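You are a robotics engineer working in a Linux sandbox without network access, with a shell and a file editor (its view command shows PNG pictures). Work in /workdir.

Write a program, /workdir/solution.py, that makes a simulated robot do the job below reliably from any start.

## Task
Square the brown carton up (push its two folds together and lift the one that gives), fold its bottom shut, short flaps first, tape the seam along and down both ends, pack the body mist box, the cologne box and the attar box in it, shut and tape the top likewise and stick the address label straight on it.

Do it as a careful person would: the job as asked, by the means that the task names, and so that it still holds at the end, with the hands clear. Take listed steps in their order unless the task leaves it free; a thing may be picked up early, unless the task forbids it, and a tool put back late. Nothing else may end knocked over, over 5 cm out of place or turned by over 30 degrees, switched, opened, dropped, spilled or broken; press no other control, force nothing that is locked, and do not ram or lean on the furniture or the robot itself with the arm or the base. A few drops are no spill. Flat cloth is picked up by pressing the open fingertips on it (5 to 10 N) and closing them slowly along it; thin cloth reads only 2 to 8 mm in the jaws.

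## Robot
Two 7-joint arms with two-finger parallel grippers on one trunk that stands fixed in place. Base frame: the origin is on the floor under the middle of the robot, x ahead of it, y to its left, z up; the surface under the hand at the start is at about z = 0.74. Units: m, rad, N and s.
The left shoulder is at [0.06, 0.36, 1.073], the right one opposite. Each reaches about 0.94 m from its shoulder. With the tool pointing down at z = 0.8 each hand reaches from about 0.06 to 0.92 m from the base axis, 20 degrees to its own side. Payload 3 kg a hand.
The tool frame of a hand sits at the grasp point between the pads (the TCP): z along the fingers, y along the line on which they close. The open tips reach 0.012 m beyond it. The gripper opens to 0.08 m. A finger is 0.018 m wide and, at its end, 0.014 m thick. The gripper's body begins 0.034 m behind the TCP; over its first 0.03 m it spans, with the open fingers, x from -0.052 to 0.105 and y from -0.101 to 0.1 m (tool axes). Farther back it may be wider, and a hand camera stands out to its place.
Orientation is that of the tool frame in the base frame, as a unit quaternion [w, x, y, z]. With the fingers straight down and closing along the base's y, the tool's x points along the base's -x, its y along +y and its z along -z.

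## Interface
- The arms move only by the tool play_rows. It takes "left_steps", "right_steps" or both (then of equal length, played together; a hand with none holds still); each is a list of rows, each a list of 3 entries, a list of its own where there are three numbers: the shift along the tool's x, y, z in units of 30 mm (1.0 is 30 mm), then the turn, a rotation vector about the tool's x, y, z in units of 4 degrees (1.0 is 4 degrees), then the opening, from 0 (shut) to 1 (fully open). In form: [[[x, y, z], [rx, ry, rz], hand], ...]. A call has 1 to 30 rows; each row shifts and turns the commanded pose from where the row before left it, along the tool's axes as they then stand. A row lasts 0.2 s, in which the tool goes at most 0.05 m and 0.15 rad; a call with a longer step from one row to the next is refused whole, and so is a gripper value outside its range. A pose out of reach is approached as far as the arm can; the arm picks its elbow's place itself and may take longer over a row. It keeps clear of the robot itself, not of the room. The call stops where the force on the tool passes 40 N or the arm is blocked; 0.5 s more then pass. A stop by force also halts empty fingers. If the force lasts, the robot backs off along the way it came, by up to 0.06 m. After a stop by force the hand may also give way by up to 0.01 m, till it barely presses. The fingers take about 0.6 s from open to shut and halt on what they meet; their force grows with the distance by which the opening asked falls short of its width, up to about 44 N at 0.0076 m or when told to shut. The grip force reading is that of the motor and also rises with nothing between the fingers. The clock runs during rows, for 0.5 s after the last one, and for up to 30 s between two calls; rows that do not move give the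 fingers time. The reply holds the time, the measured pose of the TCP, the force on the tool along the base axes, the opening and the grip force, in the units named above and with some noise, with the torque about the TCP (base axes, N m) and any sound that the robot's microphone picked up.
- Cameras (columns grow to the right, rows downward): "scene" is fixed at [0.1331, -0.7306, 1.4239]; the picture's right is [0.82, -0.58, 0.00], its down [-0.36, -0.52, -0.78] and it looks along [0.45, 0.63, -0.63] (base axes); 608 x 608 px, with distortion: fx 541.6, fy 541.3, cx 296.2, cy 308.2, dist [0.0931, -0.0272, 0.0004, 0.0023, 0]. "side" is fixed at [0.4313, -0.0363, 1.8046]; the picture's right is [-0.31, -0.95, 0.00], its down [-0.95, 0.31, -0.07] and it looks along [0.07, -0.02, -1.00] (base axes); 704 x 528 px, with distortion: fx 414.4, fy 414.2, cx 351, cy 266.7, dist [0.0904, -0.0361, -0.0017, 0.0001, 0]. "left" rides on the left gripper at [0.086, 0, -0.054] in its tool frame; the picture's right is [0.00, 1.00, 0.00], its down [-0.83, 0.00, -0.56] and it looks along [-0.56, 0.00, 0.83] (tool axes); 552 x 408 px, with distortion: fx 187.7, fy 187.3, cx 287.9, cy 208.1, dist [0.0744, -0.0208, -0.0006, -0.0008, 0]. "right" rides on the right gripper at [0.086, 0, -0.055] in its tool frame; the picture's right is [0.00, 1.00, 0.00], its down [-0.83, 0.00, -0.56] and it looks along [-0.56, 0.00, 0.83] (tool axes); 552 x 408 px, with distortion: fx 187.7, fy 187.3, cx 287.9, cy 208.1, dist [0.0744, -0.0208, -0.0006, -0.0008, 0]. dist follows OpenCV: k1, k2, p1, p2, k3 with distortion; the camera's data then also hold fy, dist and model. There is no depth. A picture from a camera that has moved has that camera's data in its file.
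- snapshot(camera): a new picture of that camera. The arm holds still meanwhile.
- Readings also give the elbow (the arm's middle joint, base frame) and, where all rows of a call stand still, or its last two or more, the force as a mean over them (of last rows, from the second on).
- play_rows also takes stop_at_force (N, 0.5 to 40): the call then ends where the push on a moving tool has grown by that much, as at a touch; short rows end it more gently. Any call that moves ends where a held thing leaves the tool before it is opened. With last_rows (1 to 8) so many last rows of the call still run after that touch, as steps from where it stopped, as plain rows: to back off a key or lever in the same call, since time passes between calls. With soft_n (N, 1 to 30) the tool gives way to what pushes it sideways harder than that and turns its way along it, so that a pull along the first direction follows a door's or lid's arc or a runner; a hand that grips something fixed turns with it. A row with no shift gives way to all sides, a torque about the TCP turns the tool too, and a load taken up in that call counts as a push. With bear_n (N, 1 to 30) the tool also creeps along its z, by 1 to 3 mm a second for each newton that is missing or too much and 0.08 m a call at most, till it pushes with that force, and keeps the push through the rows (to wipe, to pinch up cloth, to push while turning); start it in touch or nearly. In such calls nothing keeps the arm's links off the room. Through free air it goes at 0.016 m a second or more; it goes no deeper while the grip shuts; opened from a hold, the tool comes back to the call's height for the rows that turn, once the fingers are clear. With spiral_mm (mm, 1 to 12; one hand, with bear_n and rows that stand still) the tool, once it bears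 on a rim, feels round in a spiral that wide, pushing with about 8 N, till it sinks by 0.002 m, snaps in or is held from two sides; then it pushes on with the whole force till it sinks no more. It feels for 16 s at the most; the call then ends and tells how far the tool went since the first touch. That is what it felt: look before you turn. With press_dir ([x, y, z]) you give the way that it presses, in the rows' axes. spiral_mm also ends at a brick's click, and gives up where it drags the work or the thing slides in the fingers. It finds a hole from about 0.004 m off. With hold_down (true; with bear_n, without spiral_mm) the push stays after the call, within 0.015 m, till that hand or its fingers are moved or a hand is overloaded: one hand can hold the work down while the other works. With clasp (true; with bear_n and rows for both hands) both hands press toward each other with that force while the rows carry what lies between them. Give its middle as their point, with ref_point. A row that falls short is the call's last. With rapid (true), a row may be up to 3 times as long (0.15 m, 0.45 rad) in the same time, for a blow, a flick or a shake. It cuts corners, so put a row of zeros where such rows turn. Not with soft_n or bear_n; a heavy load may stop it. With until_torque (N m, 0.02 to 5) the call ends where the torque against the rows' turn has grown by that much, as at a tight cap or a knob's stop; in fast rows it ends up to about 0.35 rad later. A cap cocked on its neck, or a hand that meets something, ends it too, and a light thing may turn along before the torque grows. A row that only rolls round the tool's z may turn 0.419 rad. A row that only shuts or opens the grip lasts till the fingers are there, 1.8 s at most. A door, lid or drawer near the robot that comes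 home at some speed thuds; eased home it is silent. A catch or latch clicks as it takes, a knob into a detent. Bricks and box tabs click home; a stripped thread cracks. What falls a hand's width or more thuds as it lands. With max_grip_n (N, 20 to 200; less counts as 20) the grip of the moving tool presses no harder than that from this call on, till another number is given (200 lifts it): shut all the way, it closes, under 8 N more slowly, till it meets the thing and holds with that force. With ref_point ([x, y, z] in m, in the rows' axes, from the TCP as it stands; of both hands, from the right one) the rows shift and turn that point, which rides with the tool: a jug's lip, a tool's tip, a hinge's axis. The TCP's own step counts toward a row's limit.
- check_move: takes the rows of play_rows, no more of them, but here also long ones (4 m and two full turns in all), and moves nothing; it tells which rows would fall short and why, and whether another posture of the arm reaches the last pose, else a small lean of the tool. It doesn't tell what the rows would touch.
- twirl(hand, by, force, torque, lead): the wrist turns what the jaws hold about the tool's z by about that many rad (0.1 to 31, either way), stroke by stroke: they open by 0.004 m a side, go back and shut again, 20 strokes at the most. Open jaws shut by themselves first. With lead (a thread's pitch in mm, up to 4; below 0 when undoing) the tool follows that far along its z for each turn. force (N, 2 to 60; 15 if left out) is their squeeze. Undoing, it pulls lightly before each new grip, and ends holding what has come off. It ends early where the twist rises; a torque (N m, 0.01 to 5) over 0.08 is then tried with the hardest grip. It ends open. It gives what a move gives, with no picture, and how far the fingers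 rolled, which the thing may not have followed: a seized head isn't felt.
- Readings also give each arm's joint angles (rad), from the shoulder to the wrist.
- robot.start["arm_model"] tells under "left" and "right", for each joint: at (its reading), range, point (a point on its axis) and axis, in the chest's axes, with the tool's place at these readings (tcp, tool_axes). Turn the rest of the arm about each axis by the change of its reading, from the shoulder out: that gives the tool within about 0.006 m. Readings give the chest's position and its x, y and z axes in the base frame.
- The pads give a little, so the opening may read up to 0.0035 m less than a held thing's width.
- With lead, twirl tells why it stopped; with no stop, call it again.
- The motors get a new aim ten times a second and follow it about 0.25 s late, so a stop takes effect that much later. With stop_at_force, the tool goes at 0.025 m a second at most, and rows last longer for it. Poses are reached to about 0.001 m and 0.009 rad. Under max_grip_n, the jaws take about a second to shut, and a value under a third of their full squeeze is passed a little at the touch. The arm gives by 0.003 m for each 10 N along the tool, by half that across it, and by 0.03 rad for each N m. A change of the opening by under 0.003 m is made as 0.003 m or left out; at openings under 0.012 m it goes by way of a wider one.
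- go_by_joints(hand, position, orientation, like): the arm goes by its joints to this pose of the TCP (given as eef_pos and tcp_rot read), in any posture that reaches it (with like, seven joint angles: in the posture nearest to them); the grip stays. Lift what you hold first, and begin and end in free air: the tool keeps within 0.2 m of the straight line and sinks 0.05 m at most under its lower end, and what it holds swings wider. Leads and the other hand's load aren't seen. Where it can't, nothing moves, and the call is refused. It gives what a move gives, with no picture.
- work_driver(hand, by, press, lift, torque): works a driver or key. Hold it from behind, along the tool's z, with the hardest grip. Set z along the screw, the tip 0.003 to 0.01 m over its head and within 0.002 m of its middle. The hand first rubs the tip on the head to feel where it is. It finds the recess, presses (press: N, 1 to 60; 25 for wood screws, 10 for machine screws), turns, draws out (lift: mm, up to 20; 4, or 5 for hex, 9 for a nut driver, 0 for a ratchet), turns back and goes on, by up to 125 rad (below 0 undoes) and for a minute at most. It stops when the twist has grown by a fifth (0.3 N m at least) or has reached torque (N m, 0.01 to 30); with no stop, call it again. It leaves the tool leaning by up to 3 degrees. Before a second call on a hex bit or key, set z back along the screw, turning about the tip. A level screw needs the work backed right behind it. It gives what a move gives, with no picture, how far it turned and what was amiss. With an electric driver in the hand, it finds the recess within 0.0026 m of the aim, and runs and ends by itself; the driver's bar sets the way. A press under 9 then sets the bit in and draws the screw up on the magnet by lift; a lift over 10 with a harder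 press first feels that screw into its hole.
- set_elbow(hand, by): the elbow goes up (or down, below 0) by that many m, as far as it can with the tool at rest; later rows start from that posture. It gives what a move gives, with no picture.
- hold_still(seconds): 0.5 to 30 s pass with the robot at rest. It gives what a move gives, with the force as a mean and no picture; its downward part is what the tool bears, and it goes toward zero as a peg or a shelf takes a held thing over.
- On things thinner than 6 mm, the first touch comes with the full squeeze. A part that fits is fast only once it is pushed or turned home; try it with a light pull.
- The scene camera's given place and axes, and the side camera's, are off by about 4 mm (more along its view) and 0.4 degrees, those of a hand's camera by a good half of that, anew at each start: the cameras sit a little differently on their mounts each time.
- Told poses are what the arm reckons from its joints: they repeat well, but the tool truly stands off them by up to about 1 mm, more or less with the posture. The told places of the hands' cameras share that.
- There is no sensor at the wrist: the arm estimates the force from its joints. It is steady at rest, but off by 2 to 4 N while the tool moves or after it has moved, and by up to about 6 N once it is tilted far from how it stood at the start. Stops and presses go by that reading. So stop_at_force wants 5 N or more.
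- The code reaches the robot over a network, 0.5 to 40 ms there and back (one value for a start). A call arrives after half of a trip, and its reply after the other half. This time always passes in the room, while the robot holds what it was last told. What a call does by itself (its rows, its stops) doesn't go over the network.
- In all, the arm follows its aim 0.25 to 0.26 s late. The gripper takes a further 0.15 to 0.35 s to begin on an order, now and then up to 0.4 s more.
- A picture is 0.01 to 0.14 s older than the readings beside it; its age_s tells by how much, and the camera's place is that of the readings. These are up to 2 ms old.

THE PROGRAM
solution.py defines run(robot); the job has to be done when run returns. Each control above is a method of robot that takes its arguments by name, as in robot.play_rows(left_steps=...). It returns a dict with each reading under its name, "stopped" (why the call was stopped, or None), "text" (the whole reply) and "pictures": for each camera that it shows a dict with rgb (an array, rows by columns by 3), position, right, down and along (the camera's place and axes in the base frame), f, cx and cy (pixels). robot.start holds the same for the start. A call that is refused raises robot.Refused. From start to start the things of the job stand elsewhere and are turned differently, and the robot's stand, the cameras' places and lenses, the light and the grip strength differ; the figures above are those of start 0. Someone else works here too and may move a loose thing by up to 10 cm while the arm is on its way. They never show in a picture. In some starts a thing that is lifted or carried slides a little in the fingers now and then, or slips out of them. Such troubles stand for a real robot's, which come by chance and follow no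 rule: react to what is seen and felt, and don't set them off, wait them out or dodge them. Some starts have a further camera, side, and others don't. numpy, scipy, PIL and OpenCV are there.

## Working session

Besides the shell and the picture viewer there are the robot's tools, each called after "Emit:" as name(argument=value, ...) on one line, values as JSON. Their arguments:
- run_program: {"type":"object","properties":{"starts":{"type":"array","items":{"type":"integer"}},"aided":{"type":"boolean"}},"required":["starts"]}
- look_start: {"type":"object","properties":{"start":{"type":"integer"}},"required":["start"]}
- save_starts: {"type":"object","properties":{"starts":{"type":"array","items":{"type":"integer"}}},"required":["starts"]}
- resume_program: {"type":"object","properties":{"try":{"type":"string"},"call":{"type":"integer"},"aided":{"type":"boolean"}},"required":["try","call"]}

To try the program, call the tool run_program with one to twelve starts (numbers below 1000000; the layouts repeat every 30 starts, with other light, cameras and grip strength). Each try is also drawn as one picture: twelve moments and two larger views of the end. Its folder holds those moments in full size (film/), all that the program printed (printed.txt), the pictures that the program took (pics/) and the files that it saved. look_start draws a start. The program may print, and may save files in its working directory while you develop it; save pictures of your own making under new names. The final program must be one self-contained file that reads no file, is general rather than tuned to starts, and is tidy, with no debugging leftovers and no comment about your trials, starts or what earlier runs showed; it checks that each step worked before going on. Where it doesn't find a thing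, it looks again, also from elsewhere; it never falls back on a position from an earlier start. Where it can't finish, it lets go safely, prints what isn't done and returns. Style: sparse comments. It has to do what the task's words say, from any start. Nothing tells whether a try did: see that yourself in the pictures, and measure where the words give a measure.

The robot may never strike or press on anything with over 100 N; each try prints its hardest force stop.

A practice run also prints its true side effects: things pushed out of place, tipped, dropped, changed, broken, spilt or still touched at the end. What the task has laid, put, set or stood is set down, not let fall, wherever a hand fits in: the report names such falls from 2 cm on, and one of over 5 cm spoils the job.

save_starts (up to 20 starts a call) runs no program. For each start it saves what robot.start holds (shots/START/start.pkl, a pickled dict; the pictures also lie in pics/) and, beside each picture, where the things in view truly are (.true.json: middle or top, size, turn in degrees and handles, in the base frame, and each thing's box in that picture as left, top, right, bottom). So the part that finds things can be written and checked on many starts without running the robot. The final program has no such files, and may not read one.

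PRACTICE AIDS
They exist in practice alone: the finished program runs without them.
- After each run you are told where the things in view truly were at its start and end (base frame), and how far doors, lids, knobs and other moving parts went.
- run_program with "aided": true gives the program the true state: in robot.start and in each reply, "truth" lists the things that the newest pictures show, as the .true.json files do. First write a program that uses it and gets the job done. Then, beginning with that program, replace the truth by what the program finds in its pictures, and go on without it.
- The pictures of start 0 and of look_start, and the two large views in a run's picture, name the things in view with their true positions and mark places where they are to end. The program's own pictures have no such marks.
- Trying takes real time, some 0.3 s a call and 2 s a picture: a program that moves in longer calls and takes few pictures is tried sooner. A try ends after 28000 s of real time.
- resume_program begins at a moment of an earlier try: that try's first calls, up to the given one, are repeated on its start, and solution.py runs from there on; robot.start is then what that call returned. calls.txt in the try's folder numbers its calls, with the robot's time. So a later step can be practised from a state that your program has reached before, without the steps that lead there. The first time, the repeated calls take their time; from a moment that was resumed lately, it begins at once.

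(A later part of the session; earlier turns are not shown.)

```bash
cd /workdir && cat src/j_job.py
```

```text
# ---------------------------------------------------------------- the job

def need(condition, trouble):
    if not condition:
        raise Failed(trouble)


def hands(pair):
    return dict(zip(HANDS, pair))


class Roller:
    """Leads the gun's roller over the carton with a steady push, and learns from the push where both truly are.

    The push twists the gun in the fingers. Weak fingers are pried apart by that, and then bear more, like a soft spring.
    """

    def __init__(self, arms, carton):
        self.arms, self.carton = arms, carton
        self.offsets, self.doubt = np.zeros(3), np.diag([0.004, 0.003, 0.003]) ** 2
        self.point, self.idle, self.slack = UP_FIRST_END[0], None, None
        self.strength = 0.024 * arms.squeeze(R)

    @staticmethod
    def effect(slope):
        """How the roller's offset along and across the gun, and the carton's along the seam, move the one on the other."""
        return vec((cos(slope), sin(slope), -1), (0, 0, 0), (sin(slope), -cos(slope), 0))

    @staticmethod
    def lever(point):
        return 0.179 * sin(point[3] + 10 - point[2])

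    def twist(self, point, force):
        return force * self.lever(point) - 0.28 * cos(point[3] - 10)

    def give(self, point):
        return 0.00025 + 0.033 * self.lever(point) ** 2

    def hand(self, point, force=0.0, clear=0.0):
        """The pose to ask for, so that arm and fingers, yielding to the force, have the roller at the point."""
        t, twist = rolling(*point, 0.00025 * force - clear), self.twist(point, force)
        pry = math.copysign(0.44 * math.log(max(1, abs(twist) / self.strength)), twist)
        bend = turn(Y, deg(0.033 * force * self.lever(point) + pry), t[:3, 3])
        return self.carton @ pose(-self.effect(point[3]) @ self.offsets) @ bend @ t

    def learn(self, point, excess):
        row = vec(cos(point[2]), 0, sin(point[2])) @ self.effect(point[3])
        gain = self.doubt @ row / (row @ self.doubt @ row + (0.0004 + self.give(point)) ** 2)
        self.offsets += gain * excess
        self.doubt += 0.0006 ** 2 * np.eye(3) - np.outer(gain, row @ self.doubt)

    def lag(self, point):
        roller = apply(self.carton @ rolling(*point) @ inv(GUN_GRIP), ROLLER)
        return roller - apply(self.arms.measured(R) @ inv(self.arms.aim[R]), roller)

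    def hop(self, points):
        """Goes without pressing, as round an edge where the roller would catch, and notes the readings in free air."""
        self.arms.move(right=[self.hand(point, clear=clear) for *point, clear in points], speed=0.03, spin=0.25, rest=2)
        self.idle, self.slack = self.arms.force(R), self.lag(points[-1][:4])

    def press(self, point, force):
        """Returns the push: from the force reading, and on a long lever rather from how far the roller lags."""
        arms, give, self.point = self.arms, self.give(point), point
        arms.move(right=self.hand(point, force), speed=0.03, spin=0.25, rest=2)
        need(arms.width(R) > 0.015, "the tape gun slipped out of the fingers")
        push = np.average([self.idle - arms.force(R), (self.lag(point) - self.slack) / give], 0, [0.0007 ** 2, give ** 2])
        push = push @ self.carton[:3, :3] @ vec(cos(point[2]), 0, sin(point[2]))
        self.learn(point, (push - force) * give - 0.001 * (push < 1.5))
        return push

    def touch(self, point):
        need(any(self.press(point, 2.5) > 1.5 for _ in range(10)), "the roller did not meet the carton")

    def force(self, point):
        """Enough for the tape to stick, and more where the fingers bear it."""
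        return max([5] + [force for force in range(6, 11) if abs(self.twist(point, force)) < 0.85 * self.strength])

    def roll(self, points):
        """The tape is heard to rip off its roll as long as it sticks."""
        more, stuck = 1.0, False
        for point in points:
            force = self.force(point)
            while self.press(point, more * force) < force * (0.8 if "rip" in self.arms.heard else 1.1):
                more *= 1.08
                need(more < 1.7, "the roller lost the carton")
            stuck, self.arms.heard = stuck or "rip" in self.arms.heard, ""
        need(stuck, "the tape did not stick")

    def cut(self):
        for point in CUTTING:
            self.press(point, 5)
            if self.arms.heard.endswith("snap"):
                return
        raise Failed("the tape was not cut")

    def leave(self):
        self.arms.move(right=[self.hand(self.point, clear=clear) for clear in (0.005, 0.035)], speed=0.05, spin=0.3)


class Job:
    """Each step can be begun anew after a failure."""

    def __init__(self, robot):
        self.arms = Arms(robot)
        self.scene = Scene(self.arms)
        self.loose, self.loads, self.homes, self.lost = list(BOXES), {}, {}, []
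        self.stands, self.rooms = {}, {}
        self.middle, self.upright, self.aloft = None, False, False

    def steps(self):
        return [("finding the things", self.look), ("squaring the carton up", self.erect),
                ("folding the short bottom flaps", self.fold_short), ("shutting and taping the bottom", self.shut),
                ("turning the carton over", self.turn_over), ("opening the top", self.splay),
                *(("packing the " + name, functools.partial(self.pack, name)) for name in BOXES),
                ("folding the short top flaps", self.fold_short), ("shutting and taping the top", self.shut),
                ("sticking the label on", self.stick_label)]

    def attempt(self, step, tries=4):
        for left in reversed(range(tries)):
            try:
                return step()
            except Failed:
                self.let_go()
                if not left or self.loads:
                    raise

    def let_go(self):
        for stage in self.put_down, self.back_off:
            for _ in range(3):
                with contextlib.suppress(Failed):
                    stage()
                    break

    def put_down(self):
        arms = self.arms
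        if self.aloft:
            drop = min(arms.aim[h][2, 3] for h in HANDS) - TABLE - 0.105
            arms.feel(6, **{h: above(arms.aim[h], -drop) for h in HANDS})
            self.aloft = False
        arms.move(**arms.aim, rest=4)
        for hand, (name, width, _) in list(self.loads.items()):
            if arms.width(hand) < width - 0.007:
                self.lost.append(self.loads.pop(hand)[0])
            else:
                arms.rise(hand, level=TABLE + 0.25 if name in BOXES else 1.15)
                self.put(hand, self.homes[name])

    def back_off(self):
        arms = self.arms
        for hand in HANDS:
            if arms.width(hand) < 0.03 and hand not in self.loads:
                arms.grip([hand], 0.05)
        arms.feel(15, **{h: arms.aim[h] @ shift(z=-0.02) for h in HANDS})
        for hand in R, L:
            try:
                arms.rest(hand)
            except Failed:
                arms.unwind(hand, freely=arms.aim[hand][2, 3] > TABLE + 0.1)
                raise

    # ------------------------------------------------------------ room to work

    def look(self):
        scene = self.scene
        scene.survey([GUN, "label", "leaflet", "flat carton", *BOXES])
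        self.middle = flat_pose(max(0.53, scene.near + 0.12), 0, TABLE + 0.26, -90)
        for stage, beside in ("bottom", None), ("erect", "bottom"), ("pack", None), ("top", "pack"), ("turned", "pack"):
            rim, yaws, keys, body = STAGES[stage]
            frames = scene.stands(rim, yaws)
            scores = scene.rate(frames, keys, body)
            if stage in ("bottom", "top"):
                chain = self.arms.chains[R]
                at_gun = balls(chain.links(chain.postures(scene.places[GUN] @ GUN_GRIP)[0])[0], GIRTH / 2)
                scores = np.minimum(scores, [clearance(at_gun, [(t @ ON_SEAM, (0.06, 0.1, 0.25))]) / 0.03 for t in frames])
            if stage == "top":
                at_label = moved(scene.places["label"] @ vec(shift(0.05), pose()) @ LABEL_GRIP, hand_shape(0.04))
                scores = np.minimum(scores, [clearance(at_label, carton_blocks(t, SPLAYED)[:1]) / 0.02 for t in frames])
            stand = choose(frames, scores, self.stands.get(beside, self.middle))
            way = scene.way(stand, self.stands[beside], carton_shape(rim)) if beside else stand
            self.stands[stage] = stand
            self.rooms[stage] = np.vstack([room_for(stand, keys), moved(stand, body), moved(way, carton_shape(rim))])
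        del self.rooms["top"]

    def settle(self, stage):
        """Carries the open carton by its long flaps, just over the table, to where the stage is worked."""
        arms, scene, goal = self.arms, self.scene, self.stands[stage]
        for _ in range(4):
            scene.measure_carton()
            self.make_room()
            if alike(scene.carton, goal, 0.012, 4) or np.abs(scene.flaps[2:]).max() > 28:
                return
            way = scene.way(scene.carton, goal, carton_shape(goal[2, 3]))
            arms.reach(*scene.carton @ pinching(0.035), grip=0.07)
            need(not arms.feel(8, **hands(scene.carton @ pinching(0))), "the fingers came down on the carton")
            arms.grip(HANDS, 0, 20)
            need(min(map(arms.width, HANDS)) > 0.001, "the fingers missed the flaps")
            arms.both([t @ pinching(0.008) for t in way] + [goal @ pinching(0)], speed=0.08, spin=0.5, rest=1)
            arms.grip(HANDS, 0.06)
            scene.carton, scene.flaps[2:] = goal, 0
        raise Failed("the carton could not be carried to its place")

    def make_room(self):
        for _ in range(6):
            if not self.attempt(self.park):
                return

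    def park(self):
        """Moves aside a box that is in the way, or that the hand could not take for packing. False if there is none."""
        scene = self.scene
        self.find_lost()
        room, later = np.vstack(list(self.rooms.values())), carton_blocks(self.stands["pack"], SPLAYED)
        todo = [name for name in self.loose if clearance(room, [(scene.places[name] @ shift(z=BOX[2]), BOX)]) < 0.015
                or self.best_grip(name, PACKING_GRIPS, scene.blocks(name, "flat carton") + later)[0] < 0.4]
        if todo:
            near = [n for n in self.loose if any(gap(scene.places[n], scene.places[k])[0] < 0.17 for k in todo)]
            name = max(near, key=lambda n: min(0.5, self.best_grip(n, PARKING_GRIPS)[0]) + 0.45 * (n in todo))
            grip = self.take_box(name, PARKING_GRIPS)
            place = above(scene.parking(name, grip, room, later), scene.places[name][2, 3] - TABLE)
            self.put(L, place)
        return bool(todo)

    # ------------------------------------------------------------ taking and putting

    def find_lost(self):
        if self.lost:
            self.scene.survey(self.lost)
            self.arms.rest(*HANDS)
            if GUN in self.lost:
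                self.fetch_gun()
            self.lost = []

    def fetch_gun(self):
        """Brings the fallen gun back to its place, in more than one go if it has to be turned over or round."""
        arms, scene, home = self.arms, self.scene, self.homes[GUN]
        for _ in range(5):
            place, blocks = scene.places[GUN], scene.around(GUN)
            if np.less(gap(place, home), (0.04, 0.25)).all():
                return
            goals = [home @ turn(Z, yaw) for yaw in (0, 30, -30, 60, -60, 90)]
            goals.sort(key=lambda goal: clearance(moved([goal, goal @ shift(0.17 * (place[2, 2] < 0))], GUN_SHAPE), blocks) < 0)
            grip, *way = max((fetching(place, goal, camera) for goal in goals for camera in (-X, X)),
                             key=lambda way: min(0.5, *scene.rate(way, AT_GUN, blocks=blocks)))
            arms.reach(right=above(grip, 0.05), grip=0.08)
            if self.grasp(R, grip, 0.07, (0.017, 0.036), 200 if place[2, 2] > -0.5 else 20):
                try:
                    arms.move(right=at_height(grip, way[0][2, 3]), speed=0.08)
                    arms.travel(right=way[0])
                    arms.move(right=way[:-1], speed=0.06)
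                finally:
                    if arms.width(R) > 0.015:
                        arms.feel(15, right=at_height(arms.aim[R], way[-1][2, 3]))
                    arms.grip([R], 0.08)
            scene.survey([GUN], [R])
        raise Failed("the fallen tape gun could not be brought back")

    def hover(self, name, hands_at):
        """Goes over a thing, and follows it until a look from there agrees with the look before."""
        scene = self.scene
        for _ in range(5):
            place = scene.places[name]
            goals = hands_at(place)
            close = all(gap(t, self.arms.aim[h])[0] < 0.03 for h, t in goals.items())
            self.arms.reach(**goals, level=0 if close else HIGH, grip=0.08)
            if not scene.see(name, scene.shoot(*goals), within=0.13):
                scene.survey([name], list(goals))
            elif alike(place, scene.places[name], 0.008, 6):
                return scene.places[name]
        raise Failed(f"the {name} was not found where it was")

    def best_grip(self, name, grips, blocks=None):
        frames = self.scene.places[name] @ grips
        scores = self.scene.rate(frames, AT_BOX, blocks=blocks or self.scene.around(name))
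        best = (np.minimum(scores, 0.7) - 0.004 * np.arange(len(grips)) + 0.05 * (frames[:, 1, 0] - frames[:, 0, 0])).argmax()
        return scores[best], grips[best]

    def grasp(self, hand, goal, opening, widths, force):
        """From over the goal, feels down to it and shuts. Goes up again unless the fingers then hold such a width."""
        arms = self.arms
        arms.move(**{hand: above(goal, 0.035)}, speed=0.05, grip=opening, rest=1)
        if not arms.feel(9, **{hand: goal}):
            arms.grip([hand], max(0, widths[0] - 0.02), force)
            if widths[0] < arms.width(hand) < widths[1]:
                return True
            arms.grip([hand], opening)
        arms.move(**{hand: above(goal, 0.05)}, speed=0.05)
        return False

    def take(self, hand, name, choose_grip, *fingers):
        """Lifts a thing, after a last look from just over it. Returns the grip."""
        arms = self.arms
        for _ in range(5):
            place = self.hover(name, lambda at: {hand: above(at @ choose_grip(), 0.14)})
            grip = choose_grip()
            arms.move(**{hand: above(place @ grip, 0.05)}, speed=0.15)
            if self.scene.still_there(name, hand) and self.grasp(hand, place @ grip, *fingers):
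                self.loads[hand] = name, arms.width(hand), grip
                self.homes.setdefault(name, place)
                arms.move(**{hand: lifting(place, grip, arms.squeeze(hand))}, speed=0.04, spin=0.5)
                return grip
        raise Failed(f"the {name} could not be taken")

    def take_box(self, name, grips):
        self.homes.pop(name, None)
        return self.take(L, name, lambda: self.best_grip(name, grips)[1], 0.07, (0.031, 0.057), 20)
< truncated lines 307-352 >
... score < 0.5 * scores.max() or abs(yaw_of(start) + 92) > 16:
                goal = choose(frames, scores, start)
            way = scene.way(start, goal, FLAT_SHAPE)
            self.rooms["flat"] = np.vstack([room_for(goal, SQUEEZING), moved(start if goal is start else way, FLAT_SHAPE)])
            before = arms.last["clock"]
            self.make_room()
            if goal is start:
                return start if arms.last["clock"] == before else self.look_at_flat()
            options = [shift(y=y) @ turn(Z, yaw) for yaw, y in grid((0, 20, -20, 35, -35), (0, 0.02, -0.02, 0.04, -0.04))
                       if abs(y) + 0.115 * abs(sin(yaw)) < 0.076]
            option = max(options, key=lambda t: min(0.7, scene.rate(way[::4] @ t, DRAGGING).min()))
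            over = hands(start @ option @ dragging(0.02))
            arms.reach(**over, grip=0.07, level=TABLE + 0.15)
            arms.press(over, {L: -Z, R: -Z}, 8, 0.0003, first=0.009)
            hold = inv(start) @ vec(arms.aim[L], arms.aim[R])
            arms.both([t @ hold for t in way[1:]], speed=0.06, spin=0.4, rest=1)
            scene.places["flat carton"] = goal
        raise Failed("the flat carton could not be slid clear")

    def squeeze(self):
        """Pushes the flat carton's folds together and lifts the right one."""
        arms, scene = self.arms, self.scene
        flat = self.lay_out()
        arms.reach(*above(flat @ at_folds(0.014), 0.05), level=TABLE + 0.15)
        need(scene.between_hands(flat), "the flat carton was not where it had been")
        arms.both(above(flat @ at_folds(0.014), 0.02), speed=0.05, grip=0.05)
        need(not arms.feel(12, **hands(above(flat @ at_folds(0.014), 0.003))), "the fingers came down on something")
        arms.both([flat @ at_folds(0.007), flat @ at_folds(0)], speed=0.012, rest=2)
        arms.both(flat @ lifting_fold(5), speed=0.012)
        arms.both([flat @ lifting_fold(angle) for angle in range(10, 26, 5)], speed=0.04, rest=2)
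        need((arms.force(R) - arms.force(L)) @ flat[:3, 0] > 9, "the fold did not come up")
        return flat

    def erect(self):
        arms, scene = self.arms, self.scene
        if scene.carton is not None:
            return
        flat = self.squeeze()
        ends = [apply(t, (-0.009, 0, TIP)) for t in lifting_fold(25)]
        slope = deg(math.asin(unit(ends[1] - ends[0])[2]))
        low = flat @ pose((ends[0] + ends[1]) / 2, rot(Y, -slope))
        frames = [above(low, z) for z in (0.025, 0.05, 0.075)]
        frames += [blend(frames[-1], self.middle, min(1, f)) for f in np.arange(1, 16) / 5]
        angles = np.interp(range(18), (0, 7, 10, 17), (28, 38, 55, 100))
        tilts = [(np.interp(a, (25, 55, 100), (8 - slope, 20, 90)), np.interp(a, (25, 55, 100), (20 + slope, 30, 90))) for a in angles]
        self.aloft = True
        arms.both([frame @ between_folds(a, tilt) for frame, a, tilt in zip(frames, angles, tilts)] + [
            self.middle @ between_folds(OVERBEND)], speed=0.08, spin=0.5)
        line = self.stands["erect"] @ FOLD_LINE
        frames = [self.middle @ turn(X, -roll) for roll in range(10, 91, 10)]
        frames += [blend(frames[-1], above(line, 0.1), f) for f in (0.25, 0.5, 0.75, 1)] + [above(line, 0.02)]
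        arms.both([frame @ between_folds(OVERBEND) for frame in frames], speed=0.08, spin=0.5)
        arms.both([line @ between_folds(OVERBEND), line @ between_folds(60, gap_width=0.02)], speed=0.04)
        scene.carton, self.aloft = self.stands["erect"], False
        del scene.places["flat carton"], self.rooms["flat"]
        self.withdraw(turn(X, -90) @ between_folds(90, gap_width=0.1))

    def withdraw(self, pair):
        """Level hands turn down again only where they point across their forearms, lest a wrist lock."""
        self.arms.reach(*above(self.middle, 0.11) @ pair, level=TABLE + 0.37)
        self.arms.rest(*HANDS)

    # ------------------------------------------------------------ folding and taping

    def fold_short(self):
        scene = self.scene
        for _ in range(4):
            scene.measure_carton()
            if scene.flaps[:2].min() < 62:
                self.push_short()
            elif scene.flaps[2:].min() < -25:
                self.raise_long()
            else:
                return
        raise Failed("the flaps did not stay folded")

    def push_short(self):
        """Bends the short flaps well past shut, since they spring back, and leaves along their arc."""
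        arms, scene = self.arms, self.scene
        way = [(-0.02, 0.045), (0.028, 0.032), (0.028, 0), (0.024, -0.02 if self.upright else -0.024),
               (0.04, -0.014), (0.042, 0.004), (0.035, 0.03), (0.02, 0.1)]
        way = [scene.carton @ pushing(*point, tilt=20 * self.upright)
               for point in [(-0.08, 0.02), (-0.06, 0.02), (-0.045, 0.028)] * self.upright + way]
        arms.reach(*way[0], grip=0.08)
        arms.both(way[1:-4], speed=0.04, rest=10)
        arms.both(way[-4:], speed=0.05)
        scene.flaps[:2], scene.skew = 80, 0.0

    def raise_long(self):
        arms, scene = self.arms, self.scene
        arms.reach(*scene.carton @ raising(-65), grip=0.06)
        arms.both([scene.carton @ raising(angle) for angle in range(-55, 16, 10)], speed=0.04, rest=10)
        arms.both([scene.carton @ raising(angle) for angle in (0, -15, -30, -45)], speed=0.06)
        scene.flaps[2:] = -10

    def shut(self):
        arms, scene = self.arms, self.scene
        self.settle("top" if self.upright else "bottom")
        if scene.flaps[2:].min() < 40:
            self.fold_long()
        arms.rest(R)
        on_seam = scene.carton @ ON_SEAM
        arms.reach(above(on_seam, 0.055), level=on_seam[2, 3] + 0.1, grip=0.08)
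        arms.play({L: [(above(on_seam, z), np.interp(z, (0.005, 0.045), (0.045, 0.08))) for z in np.linspace(0.05, 0, 13)]})
        self.hold(on_seam, 20)
        scene.flaps[:] = 90
        scene.measure_carton([R])
        self.tape()
        need(scene.is_taped(), "the tape does not lie along the seam and down both ends")
        arms.rest(*HANDS)

    def fold_long(self):
        """Pushes one long flap after the other shut by its edge; they spring back half way."""
        arms, scene = self.arms, self.scene
        carton = scene.carton

        def edge(out, first, last):
            return [carton @ on_edge(out, angle) for angle in np.linspace(first, last, 2 + int(abs(last - first) / 12))]

        near, far = np.where(scene.flaps[2:] > 20, scene.flaps[2:], np.minimum(scene.flaps[2:], 0)) - 12
        arms.reach(carton @ ON_SHORT_FLAPS, carton @ shift(y=0.05, z=0.03) @ on_edge(Y, far), grip=0.08)
        arms.move(right=carton @ on_edge(Y, far), speed=0.08)
        arms.move(right=edge(Y, far, 56), speed=0.035, rest=1)
        arms.move([above(arms.aim[L], 0.03), carton @ OVER_NEAR_FLAP], speed=0.1)
        arms.reach(carton @ shift(y=-0.02) @ on_edge(-Y, near), level=carton[2, 3] + 0.1)
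        arms.move(right=edge(Y, 56, 88), speed=0.035)
        arms.move(edge(-Y, near, 28), speed=0.035, rest=2)
        arms.move(right=edge(Y, 88, 40) + [carton @ shift(y=0.06, z=0.05) @ on_edge(Y, 40)], speed=0.08)
        arms.move(edge(-Y, 28, 88), speed=0.035, rest=15)
        arms.move(edge(-Y, 88, 40), speed=0.08)
        scene.flaps[2:] = 50

    def hold(self, start, force):
        """The left hand, which already bears on the flaps, goes down until it holds the carton with that force."""
        for depth in np.arange(0.002, 0.0125, 0.0015):
            self.arms.move(above(start, -depth), speed=0.02, rest=2)
            if self.arms.force(L)[2] > force - 3:
                return
        raise Failed("the hand did not come down on the flaps")

    def tape(self):
        arms, carton = self.arms, self.scene.carton
        self.take(R, GUN, lambda: GUN_GRIP, 0.06, (0.017, 0.027), 200)
        roller = Roller(arms, carton)
        arms.reach(right=roller.hand(UP_FIRST_END[0], clear=0.025), level=carton[2, 3] + 0.24)
        self.check_load(R)
        try:
            self.roll_tape(roller)
        finally:
            self.homes[GUN] = self.homes[GUN] @ shift(-np.clip(roller.offsets[0], -0.02, 0.02))
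            roller.leave()
        arms.move(above(arms.aim[L], 0.1), above(arms.aim[R], 0.1), speed=0.12)
        arms.move(right=carton @ rolling(0, 0.1, -90, -105), speed=0.15)
        self.put(R, self.homes[GUN])

    def roll_tape(self, roller):
        """The left hand holds the carton all along, and steps off the seam when the roller has the flaps."""
        arms, carton = self.arms, self.scene.carton
        arms.heard = ""
        roller.hop([(*UP_FIRST_END[0], 0.012)])
        roller.touch(UP_FIRST_END[0])
        roller.roll(UP_FIRST_END)
        roller.hop(ROUND_FIRST_EDGE)
        roller.roll(ONTO_SEAM)
        arms.move(above(arms.aim[L], 0.04), speed=0.05)
        arms.travel(carton @ shift(0, -0.01, 0.04) @ BESIDE_SEAM, grip=0.08)
        arms.move([above(carton @ BESIDE_SEAM, 0.015), carton @ BESIDE_SEAM], speed=0.05)
        self.hold(carton @ BESIDE_SEAM, 16)
        roller.roll(ALONG_SEAM)
        roller.hop(ROUND_SECOND_EDGE)
        roller.touch(DOWN_SECOND_END[0])
        roller.roll(DOWN_SECOND_END)
        roller.cut()

    # ------------------------------------------------------------ packing

    def turn_over(self):
        arms, scene = self.arms, self.scene
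        if self.upright:
            return
        scene.measure_carton()
        start = scene.carton @ DIAGONAL
        end = self.stands["turned"] @ TURNED_DIAGONAL
        arms.reach(*above(self.middle, 0.11) @ clasping(0.1, 76), grip=0.036)
        arms.reach(*start @ clasping(0.025, 76))
        depth = arms.press(hands(start @ clasping(0.006, 76)), {L: start[:3, 0], R: -start[:3, 0]}, 10, 0.0004, first=0.006)
        width = 0.006 - (depth[L] + depth[R]) / 2
        frames = [blend(above(start, 0.11), self.middle, f) for f in np.linspace(0, 1, 5)]
        frames += [self.middle @ turn(X, -spin) for spin in range(20, 181, 20)]
        frames += [blend(frames[-1], above(end, 0.11), f) for f in (0.25, 0.5, 0.75, 1)]
        self.aloft = True
        arms.both([above(start, 0.043) @ clasping(width, 76), *(frame @ clasping(width, 90) for frame in frames),
                   above(end, 0.025) @ clasping(width, 104)], speed=0.08, spin=0.55)
        arms.both(end @ clasping(width, 104), speed=0.025, rest=2)
        arms.both(above(end, 0.002) @ clasping(0.025, 104), speed=0.04)
        scene.carton, scene.flaps[:], self.upright, self.aloft = self.stands["turned"], 0, True, False
        del self.rooms["bottom"]
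        self.withdraw(turn(X, 180) @ clasping(0.1, 104))

    def splay(self):
        """Bends the top flaps out of the hand's way."""
        arms, scene = self.arms, self.scene
        self.settle("pack")
        for axis, most in (Y, -80), (X, -98):
            arms.reach(*scene.carton @ splaying(axis, 16), grip=0.04, level=TABLE + 0.25)
            arms.both([scene.carton @ splaying(axis, angle) for angle in np.linspace(0, most, 9)], speed=0.04, rest=5)
            arms.both([scene.carton @ splaying(axis, angle) for angle in np.linspace(most, 0.35 * most, 4)], speed=0.06)
        scene.flaps[:] = SPLAYED
        scene.measure_carton()
        need((scene.flaps - SPLAYED).max() < 18, "the top flaps did not stay open")
        arms.rest(*HANDS)

    def pack(self, name):
        arms, scene = self.arms, self.scene
        if name not in self.lost or not scene.is_packed(name):
            self.find_lost()
            goal = scene.carton @ BOX_PLACES[-len(self.loose)]
            self.take_box(name, PACKING_GRIPS)
            self.carry(L, above(goal, 0.18))
            arms.move(above(goal, 0.05), speed=0.1)
            arms.feel(10, left=goal)
            self.check_load(L)
            arms.grip([L], arms.width(L) + 0.01)
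            self.lost.append(self.loads.pop(L)[0])
            need(scene.is_packed(name), f"the {name} is not in the carton")
        self.lost.remove(name)
        self.loose.remove(name)
        del scene.places[name]

    # ------------------------------------------------------------ the label

    def take_label(self):
        arms, scene = self.arms, self.scene
        place = self.hover("label", lambda at: {R: at @ pose((0.02, -0.03, FEEDER + 0.13), axes(-Z, -Y))})
        arms.reach(right=place @ shift(0.05) @ LABEL_GRIP, grip=0.04, level=TABLE + 0.22)
        arms.move(right=place @ LABEL_GRIP, speed=0.04, rest=1)
        arms.move(right=above(place @ LABEL_GRIP, 0.006), speed=0.006, grip=0, max_grip_n=20, rest=3)
        arms.move(right=[place @ shift(x, -0.002, z) @ LABEL_GRIP for x, z in ((0, 0.012), (0.003, 0.03), (0.008, 0.1))], speed=0.03)

    def stick_label(self):
        arms, scene = self.arms, self.scene
        scene.measure_carton()
        arms.rest(*HANDS)
        if scene.see_label(scene.carton @ LABEL_PLACE) is None:
            arms.rest(L)
            self.take_label()
            self.lay_label()
        lie = scene.see_label(scene.carton @ LABEL_PLACE)
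        need(lie is not None and abs(yaw_of(lie)) < 8, "the label does not lie straight on the carton")

    def lay_label(self):
        """The right hand lays the label's free edge on, the left presses that down and then the rest."""
        arms, scene, carton = self.arms, self.scene, self.scene.carton
        arms.reach(right=carton @ labelling(0.03), level=TABLE + 0.22)
        slide = scene.see_label(arms.measured(R) @ LABEL_HELD)
        need(slide is not None, "the label is not in the fingers")
        mend = pose() if alike(slide, pose(), 0.006, 4) else LABEL_HELD @ inv(slide) @ inv(LABEL_HELD)
        arms.travel(carton @ shift(y=-0.02, z=0.09) @ ON_LABEL, carton @ labelling(0.03) @ mend)
        arms.move(right=carton @ labelling(0.0005) @ mend, speed=0.03, rest=2)
        arms.move(above(carton @ ON_LABEL, 0.01), grip=0.03, speed=0.08)
        arms.press({L: above(carton @ ON_LABEL, 0.004)}, {L: -Z}, 5, 0.0004, first=0.003)
        arms.move(right=carton @ labelling(0.004) @ mend, grip=0.008, rest=5)
        arms.move(right=[carton @ labelling(0.002, back) @ mend for back in (0.012, 0.04)], speed=0.025)
        arms.move(above(arms.aim[L], 0.02), carton @ labelling(0.05, 0.06), speed=0.06, grip=0.04)
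        for across in 0.022, 0.044, -0.004:
            over = carton @ shift(y=across, z=0.004) @ ON_LABEL
            arms.move(above(over, 0.01), speed=0.06)
            arms.press({L: over}, {L: -Z}, 8, 0.0004, first=0.003)
            arms.move(above(over, 0.01), speed=0.06)
        arms.rest(*HANDS)


def run(robot):
    job = Job(robot)
    steps = job.steps()
    for k, (_, step) in enumerate(steps):
        try:
            job.attempt(step)
        except (Failed, robot.Refused) as trouble:
            print(f"Stopped: {trouble}. Not done: " + "; ".join(name for name, _ in steps[k:]) + ".")
            return
    job.arms.rest(*HANDS)
```

```bash
cd /workdir && sed -n 305,354p src/j_job.py; cat src/h_scene.py
```

```text
        self.homes.pop(name, None)
        return self.take(L, name, lambda: self.best_grip(name, grips)[1], 0.07, (0.031, 0.057), 20)

    def check_load(self, hand):
        name, width, _ = self.loads[hand]
        need(self.arms.width(hand) > width - 0.007, f"the {name} slipped out of the fingers")

    def carry(self, hand, goal):
        """Carries the hand's load no higher than it takes to clear the other things."""
        arms, name = self.arms, self.loads[hand][0]
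        way, shape, blocks = arms.swing(hand, goal), WITH_BOX if name in BOXES else WITH_GUN, self.scene.around(name)
        for level in np.arange(TABLE + 0.1, HIGH + 0.05, 0.035):
            heights = np.linspace(max(level, way[0][2, 3]), max(level, goal[2, 3]), len(way))
            if clearance(moved(list(map(at_height, way, heights)), shape), blocks) > 0.015:
                break
        arms.reach(**{hand: goal}, level=level)
        self.check_load(hand)

    def put(self, hand, place):
        arms, (name, _, grip) = self.arms, self.loads[hand]
        way = lifting(place, grip, arms.squeeze(hand))[::-1]
        self.carry(hand, way[0])
        arms.move(**{hand: way}, speed=0.04, spin=0.5)
        arms.feel(8, **{hand: above(place @ grip, -0.001)})
        self.check_load(hand)
        arms.grip([hand], arms.width(hand) + 0.02)
        self.scene.places[name] = place
        del self.homes[name], self.loads[hand]
        arms.rise(hand, level=TABLE + 0.15)

    # ------------------------------------------------------------ squaring up

    def look_at_flat(self):
        def hands_at(place):
            middle = place[:3, 3]
            return {h: viewing(np.clip(middle + (-0.04, 0.17 * SIDE[h], 0.36), (0.38, -9, 0), (0.62, 9, 9)),
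                               middle + (0.03, 0.03 * SIDE[h], 0), X) for h in HANDS}
        return self.hover("flat carton", hands_at)

    def lay_out(self):
        """Slides the flat carton to where both folds can be reached."""
        arms, scene = self.arms, self.scene
        frames = vec(*(flat_pose(scene.near + x, y, TABLE, yaw)
                       for x, y, yaw in grid((0.1, 0.125, 0.15, 0.18, 0.22), np.arange(-0.25, 0.11, 0.04), (-100, -90, -80))))
        for _ in range(4):
            start = goal = self.look_at_flat()
            scores, score = scene.rate(frames, SQUEEZING, RISING_SHAPE), scene.rate(start, SQUEEZING, RISING_SHAPE)[0]
            if score < 0.5 * scores.max() or abs(yaw_of(start) + 92) > 16:
                goal = choose(frames, scores, start)
            way = scene.way(start, goal, FLAT_SHAPE)


# ---------------------------------------------------------------- the scene

class Scene:
    """Where the things are, as the hand cameras last saw them."""

    def __init__(self, arms):
        self.arms = arms
        self.places, self.mounts = {}, {}
        self.near, self.left, self.top = XS[0], YS[-1], None
        self.carton, self.skew, self.flaps = None, 0.0, np.zeros(4)

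    def shoot(self, *hands):
        pictures = []
        for hand in hands:
            data = self.arms.robot.snapshot(camera=hand)["pictures"][hand]
            picture = Picture(data, self.arms.measured(hand), self.arms.width(hand))
            if len(self.mounts.setdefault(hand, [])) < 3 and self.arms.width(hand) > 0.0795:
                self.mounts[hand] += mount_errors(picture)
            pictures.append(picture.correct(np.median(self.mounts[hand] or [0 * X], 0)))
        return pictures

    def see_table(self, pictures):
        bare = ndimage.binary_opening(plan_view(pictures, "table", 0) > 0.4, iterations=2)
        parts, count = ndimage.label(bare)
        if not count:
            raise Failed("the table was not found")
        bare = parts == np.bincount(parts[bare]).argmax()
        self.near = np.percentile(XS[bare.argmax(0)[bare.any(0)]], 30)
        self.left = np.percentile(YS[::-1][bare[:, ::-1].argmax(1)[bare.any(1)]], 60)
        self.top = cv2.fillConvexPoly(np.uint8(bare), cv2.convexHull(cv2.findNonZero(np.uint8(bare))), 1) > 0

    def see(self, name, pictures, within=9.0):
        """Searches for a thing within that distance of where it was, and measures it. True if it is there."""
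        allowed = (XS[:, None] > self.near) & (YS < self.left) & (self.top | (name in ("label", "leaflet")))
        if name in self.places:
            allowed &= near_to(self.places[name], within)
        if name in BOXES and GUN in self.places:
            allowed &= ~near_to(self.places[GUN] @ shift(-0.04), 0.12)
        fallen = name == GUN and name in self.places and len(pictures) > 1
        place, quality = fallen_gun(pictures, allowed) if fallen else lying_thing(name, pictures, allowed)
        if quality < 0.35:
            return False
        self.places[name] = place
        if name == "label":
            self.places["feeder"] = place
        return True

    def still_there(self, name, hand):
        place, (_, _, colour, faces) = self.places[name], LOOKS[name]

        def slid(x, y, yaw):
            return apply(shift(x, y) @ turn(Z, yaw, place[:3, 3]) @ place, faces)

        (x, y, yaw), quality = fit([(p, colour, slid) for p in self.shoot(hand)], (0, 0, 0), (0.01, 0.01, 10))
        return quality > 0.3 and math.hypot(x, y) < 0.008 and abs(yaw) < 6

    def between_hands(self, flat):
        """Whether each hand, low over its fold, sees card where the flat carton's end should be."""
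        ends = [apply(flat, grid(end * vec(0.1, 0.125, 0.15), np.linspace(-0.108, 0.108, 5), [0.01])) for end in (-1, 1)]
        sights = [picture.shows("card", points) for picture, points in zip(self.shoot(*HANDS), ends)]
        return all(has.sum() > 0.85 * clear.sum() for has, clear in sights)

    def survey(self, names, hands=HANDS):
        """Looks over the table from one place after another until all these things are found."""
        pictures, missing = [], list(names)
        for k, (x, *sides) in enumerate(((0.42, 0.2, -0.36), (0.56, 0.36, -0.56), (0.62, 0.1, -0.25), (0.4, 0, -0.65))):
            ahead = max(0.1, self.near + 0.3 - x)
            self.arms.reach(**{h: viewing((x, y, 1.2), (x + ahead, 0.85 * y, TABLE), X)
                               for h, y in zip(HANDS, sides) if h in hands}, grip=0.08)
            pictures += self.shoot(*hands)
            if not self.places:
                self.see_table(pictures)
            if k > (2 if GUN in missing and GUN in self.places else 0):
                missing = [name for name in missing if not self.see(name, pictures)]
                if not set(missing) - {"leaflet"}:
                    return
        raise Failed("not found: " + ", ".join(missing))

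    def see_carton(self, pictures):
        rim = self.carton[2, 3]
        sightings = [(p, "card", standing(rim)) for p in pictures]
        yaw = yaw_of(self.carton)
        found = spot(pictures, plain_patches("card", OUTER, 0, rim - TABLE), yaw + np.arange(-40, 41, 8), near_to(self.carton, 0.15))
        guesses = [(*guess, self.skew, *self.flaps) for guess in ((*self.carton[:2, 3], yaw), found[0])]
        (x, y, yaw, skew, *flaps), quality = best_fit(sightings, guesses, (0.008, 0.008, 4, 4, 12, 12, 12, 12))
        if quality > 0.5:
            self.carton, self.skew, self.flaps = flat_pose(x, y, rim, yaw), skew, vec(*flaps)
        return quality > 0.5

    def measure_carton(self, hands=HANDS):
        """Looks at the standing carton from its sides, and notes what else has moved."""
        pictures = []
        for ahead, aside, height in (0.08, 0.27, 0.4), (0.2, 0.2, 0.4), (0.1, 0.3, 0.5):
            middle = vec(*self.carton[:2, 3], TABLE + 0.06)
            eyes = {h: vec(np.clip(middle[0] + ahead, 0.45, 0.68), middle[1] + SIDE[h] * (aside + 0.05 * (len(hands) == 1)), TABLE + height) for h in hands}
            self.arms.reach(**{h: viewing(eye, middle + Z * 0.08, middle - eye + Z * height) for h, eye in eyes.items()}, grip=0.08)
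            pictures += self.shoot(*hands)
            if len(pictures) > 1 and self.see_carton(pictures):
                return pictures
        raise Failed("the carton does not stand as it should")

    def is_taped(self):
        """Looks from both ends whether the seam and the end walls' middles are more orange than the card beside them."""
        views = {}
        for hand, out in zip(HANDS, (-X, X)):
            frames = vec(*(self.carton @ turn(Z, yaw, out * 0.1) @ tips_at(out * 0.13 + Z * height, out, tilt)
                           for height, tilt, yaw in grid((0.035, 0.07), (10, -10), (0, 30, -30))))
            scores = self.rate(frames, [{hand: (pose(), hand_shape(0.08))}], blocks=self.blocks())
            views[hand] = frames[np.minimum(scores, 0.7).argmax()]
        self.arms.reach(**views, grip=0.08)
        line = [(along, 0, SHUT) for along in np.linspace(-0.09, 0.09, 10)]
        line += [(end * OUTER[0], 0, z) for end in (-1, 1) for z in (-0.008, -0.026)]
        points = apply(self.carton, vec(*line)[:, None] + np.outer((-0.04, -0.008, 0, 0.008, 0.04), Y))
        warmth = vec(*(p.warmth(points) for p in self.shoot(*HANDS)))
        contrast = np.median(warmth[..., 1:4], -1) - warmth[..., ::4].mean(-1)
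        # The tape may glare in one of the two views.
        return min(*contrast[:, :10].max(0), *contrast[0, 10:12], *contrast[1, 12:]) > 0.1

    def is_packed(self, name):
        inside = apply(self.carton, grid(np.linspace(-0.09, 0.09, 19), np.linspace(-0.06, 0.06, 13), [TABLE - UPRIGHT + 0.04]))
        for aside in 0, -0.06:
            self.arms.reach(self.carton @ viewing((aside, aside - 0.04, 0.27), (0, 0, 0), Y), grip=0.08)
            if share(self.shoot(L), BOXES[name], inside).mean() > 0.05:
                return True
        return False

    def see_label(self, frame):
        """Looks down on the carton. How the label lies in the frame where it is expected, or None if it is not there."""
        self.arms.reach(self.carton @ viewing((0, -0.08, 0.26), (0, 0.03, 0), Y), grip=0.08, level=TABLE + 0.3)
        picture, = self.shoot(L)
        if share([picture], "white", apply(frame, grid(*np.outer(LABEL, np.linspace(-0.8, 0.8, 7))))).mean() < 0.4:
            return None
        outline = rectangle(LABEL, 0)[None]
        (x, y, yaw), quality = fit([(picture, "white", lambda x, y, yaw: apply(frame @ flat_pose(x, y, 0, yaw), outline))],
                                   (0, 0, 0), (0.01, 0.01, 10))
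        return flat_pose(x, y, 0, yaw) if quality > 0.45 else pose()

    def blocks(self, *without):
        return [(place @ middle, half) for name, place in self.places.items() if name not in without
                for middle, half in BULK.get(name, [])] + ARM_BASES

    def around(self, name):
        return self.blocks(name) + ([] if self.carton is None else carton_blocks(self.carton, self.flaps))

    def rate(self, frames, keys, body=None, blocks=None):
        """How well the keys, given in each of the frames, are reached clear of the things and the other arm. 1 is ample."""
        frames = np.reshape(frames, (-1, 4, 4))
        blocks = self.blocks("flat carton", *BOXES) if blocks is None else blocks
        shape = np.vstack([room_for(pose(), keys)] + ([] if body is None else [body]))
        scores = np.minimum(1, [clearance(moved(frame, shape), blocks) / 0.015 for frame in frames])
        for key in keys:
            hopeful, links = scores > -1, []
            if not hopeful.any():
                break
            for hand, (t, _) in key.items():
                joints, margins = self.arms.chains[hand].postures(frames[hopeful] @ t)
                scores[hopeful] = np.minimum(scores[hopeful], margins / 0.25)
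                links.append(self.arms.chains[hand].links(joints))
            if len(links) == 2:
                apart = np.linalg.norm(links[0][:, :, None] - links[1][:, None], axis=3)
                apart[:, :4, :4] = 1
                scores[hopeful] = np.minimum(scores[hopeful], (apart.min((1, 2)) - GIRTH) / 0.025)
        return np.maximum(scores, -1)

    def way(self, start, goal, body):
        """A way along the table, bowed toward the robot as far as it takes to pass the things."""
        blocks = self.blocks("flat carton", *BOXES)
        ways = [[shift(-bow * sin(180 * f)) @ blend(start, goal, f) for f in np.linspace(0, 1, 13)] for bow in (0, 0.025, 0.05, 0.08)]
        return max(ways, key=lambda way: min(0.012, clearance(moved(way[1:-1], body), blocks)))

    def stands(self, rim, yaws):
        """Places where the carton could stand on the table."""
        places = grid((0.008, 0.025, 0.045, 0.07, 0.1, 0.13), np.arange(-0.29, min(0.26, self.left - 0.13), 0.03), yaws)
        return vec(*(flat_pose(self.near + 0.1 * abs(cos(yaw)) + 0.07 * abs(sin(yaw)) + x, y, rim, yaw) for x, y, yaw in places))

    def parking(self, name, grip, room, later):
        """A spot of bare table outside the room, where the box can be put with that grip and later be taken from."""
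        blocks = self.around(name)
        room = room[room[:, 2] - room[:, 3] < TABLE + 0.06]
        on_table = ndimage.binary_erosion(self.top & (XS[:, None] > self.near) & (YS < self.left), iterations=13)
        frames = vec(*(flat_pose(XS[i], YS[j], TABLE, yaw) for i, j in 6 * np.argwhere(on_table[::6, ::6])
                       if XS[i] < 0.93 and YS[j] > 0 for yaw in range(0, 360, 45)))
        frames = frames[self.arms.chains[L].postures(above(frames @ grip, 0.2))[1] > 0.1]
        scores = vec(*(min(clearance(room, [(t @ shift(z=BOX[2]), BOX)]), clearance(moved(t, BOX_SHAPE), blocks)) for t in frames))
        best = np.argsort(-scores)[:max(100, np.sum(scores > 0.025))]
        frames, scores = frames[best], (scores[best] - 0.01) / 0.025
        again = np.max([self.rate(frames @ g, AT_BOX, blocks=self.blocks(name, "flat carton") + later) for g in PACKING_GRIPS], 0)
        scores = np.min([scores, again, self.rate(frames @ grip, AT_BOX, blocks=blocks)], 0)
        return frames[np.argmax(np.interp(scores, (-1, 0.5, 0.9), (-6, 0, 0.2)) + frames[:, 1, 3] + 0.3 * frames[:, 0, 3])]


def lying_thing(name, pictures, allowed):
    """Where a thing lies and how well that fits. A box on its narrow side is placed by its top."""
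    patches, yaws, colour, faces = LOOKS[name]
    guess, score = spot(pictures, patches, yaws, allowed)
    if score < (0.25 if name in BOXES else 0.6):
        return None, 0

    def measure(shape, height):
        guesses = [guess + Z * by for by in ((0, -45, 45, 90) if name in BOXES else (0,))]
        (x, y, yaw), quality = best_fit([(p, colour, lying(shape)) for p in pictures], guesses, (0.01, 0.01, 10))
        return flat_pose(x, y, height, yaw), quality

    found = measure(faces, TABLE)
    if name in BOXES and found[1] < 0.7:
        on_side = measure(cuboid(BOX[[0, 2, 1]] * (1, 1, 0), 0, 2 * BOX[1]), TABLE + 2 * (BOX[1] - BOX[2]))
        if on_side[1] > max(0.6, found[1] + 0.2):
            return on_side
    return found


def fallen_gun(pictures, allowed):
    """The gun's pose on any side, flat or propped up. Its handle is measured; the rest is where it hides the table."""
    bar, finds = vec(0.0646, 0.012, 0), []
    body = np.vstack([disc(HUB - Z * z, 0.053) for z in (0, 0.046)] + [disc(ROLLER + Z * z, 0.01) for z in (-0.022, 0.022)])

    def middle(x, y, yaw, z, pitch):
        return flat_pose(x, y, TABLE + z, yaw) @ turn(Y, pitch)

    def handle(half, *values):
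        return apply(middle(*values), cuboid(vec(half, 0.011, 0), -0.012, 0.012))

    for height in 0.022, 0.045, 0.075:
        guess, score = spot(pictures, plain_patches("red", bar, height), range(-90, 90, 6), allowed)
        for pitch in 0, 22, -22:
            (half, *values), quality = fit([(p, "red", handle) for p in pictures], (0.06, *guess, height, pitch),
                                           (0.01, 0.01, 0.01, 10, 0.01, 5))
            for yaw, roll in grid((0, 180), range(0, 360, 90)):
                place = middle(*values) @ turn(Z, yaw) @ turn(X, roll) @ pose(X * (bar[0] - half) - HANDLE)
                finds.append((place, (score > 0.3) * (0.5 + quality / 2 - share(pictures, "table", apply(place, body)).mean())))
    return max(finds, key=lambda find: find[1])


def near_to(place, radius):
    return np.hypot(XS[:, None] - place[0, 3], YS - place[1, 3]) < radius


def choose(frames, scores, start):
    """The best of the frames, the nearer to start the better."""
    return frames[np.argmax(scores - [d + 0.1 * a for d, a in (gap(start, frame) for frame in frames)])]


def carton_blocks(carton, flaps):
    spread = FLAP * np.sin(np.radians(np.maximum(0, np.negative(flaps)))).reshape(2, 2).max(1)
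    return [(carton @ shift(z=-0.1), OUTER + Z * 0.1), (carton @ shift(z=FLAP / 2), OUTER + (*spread, FLAP / 2))]
```

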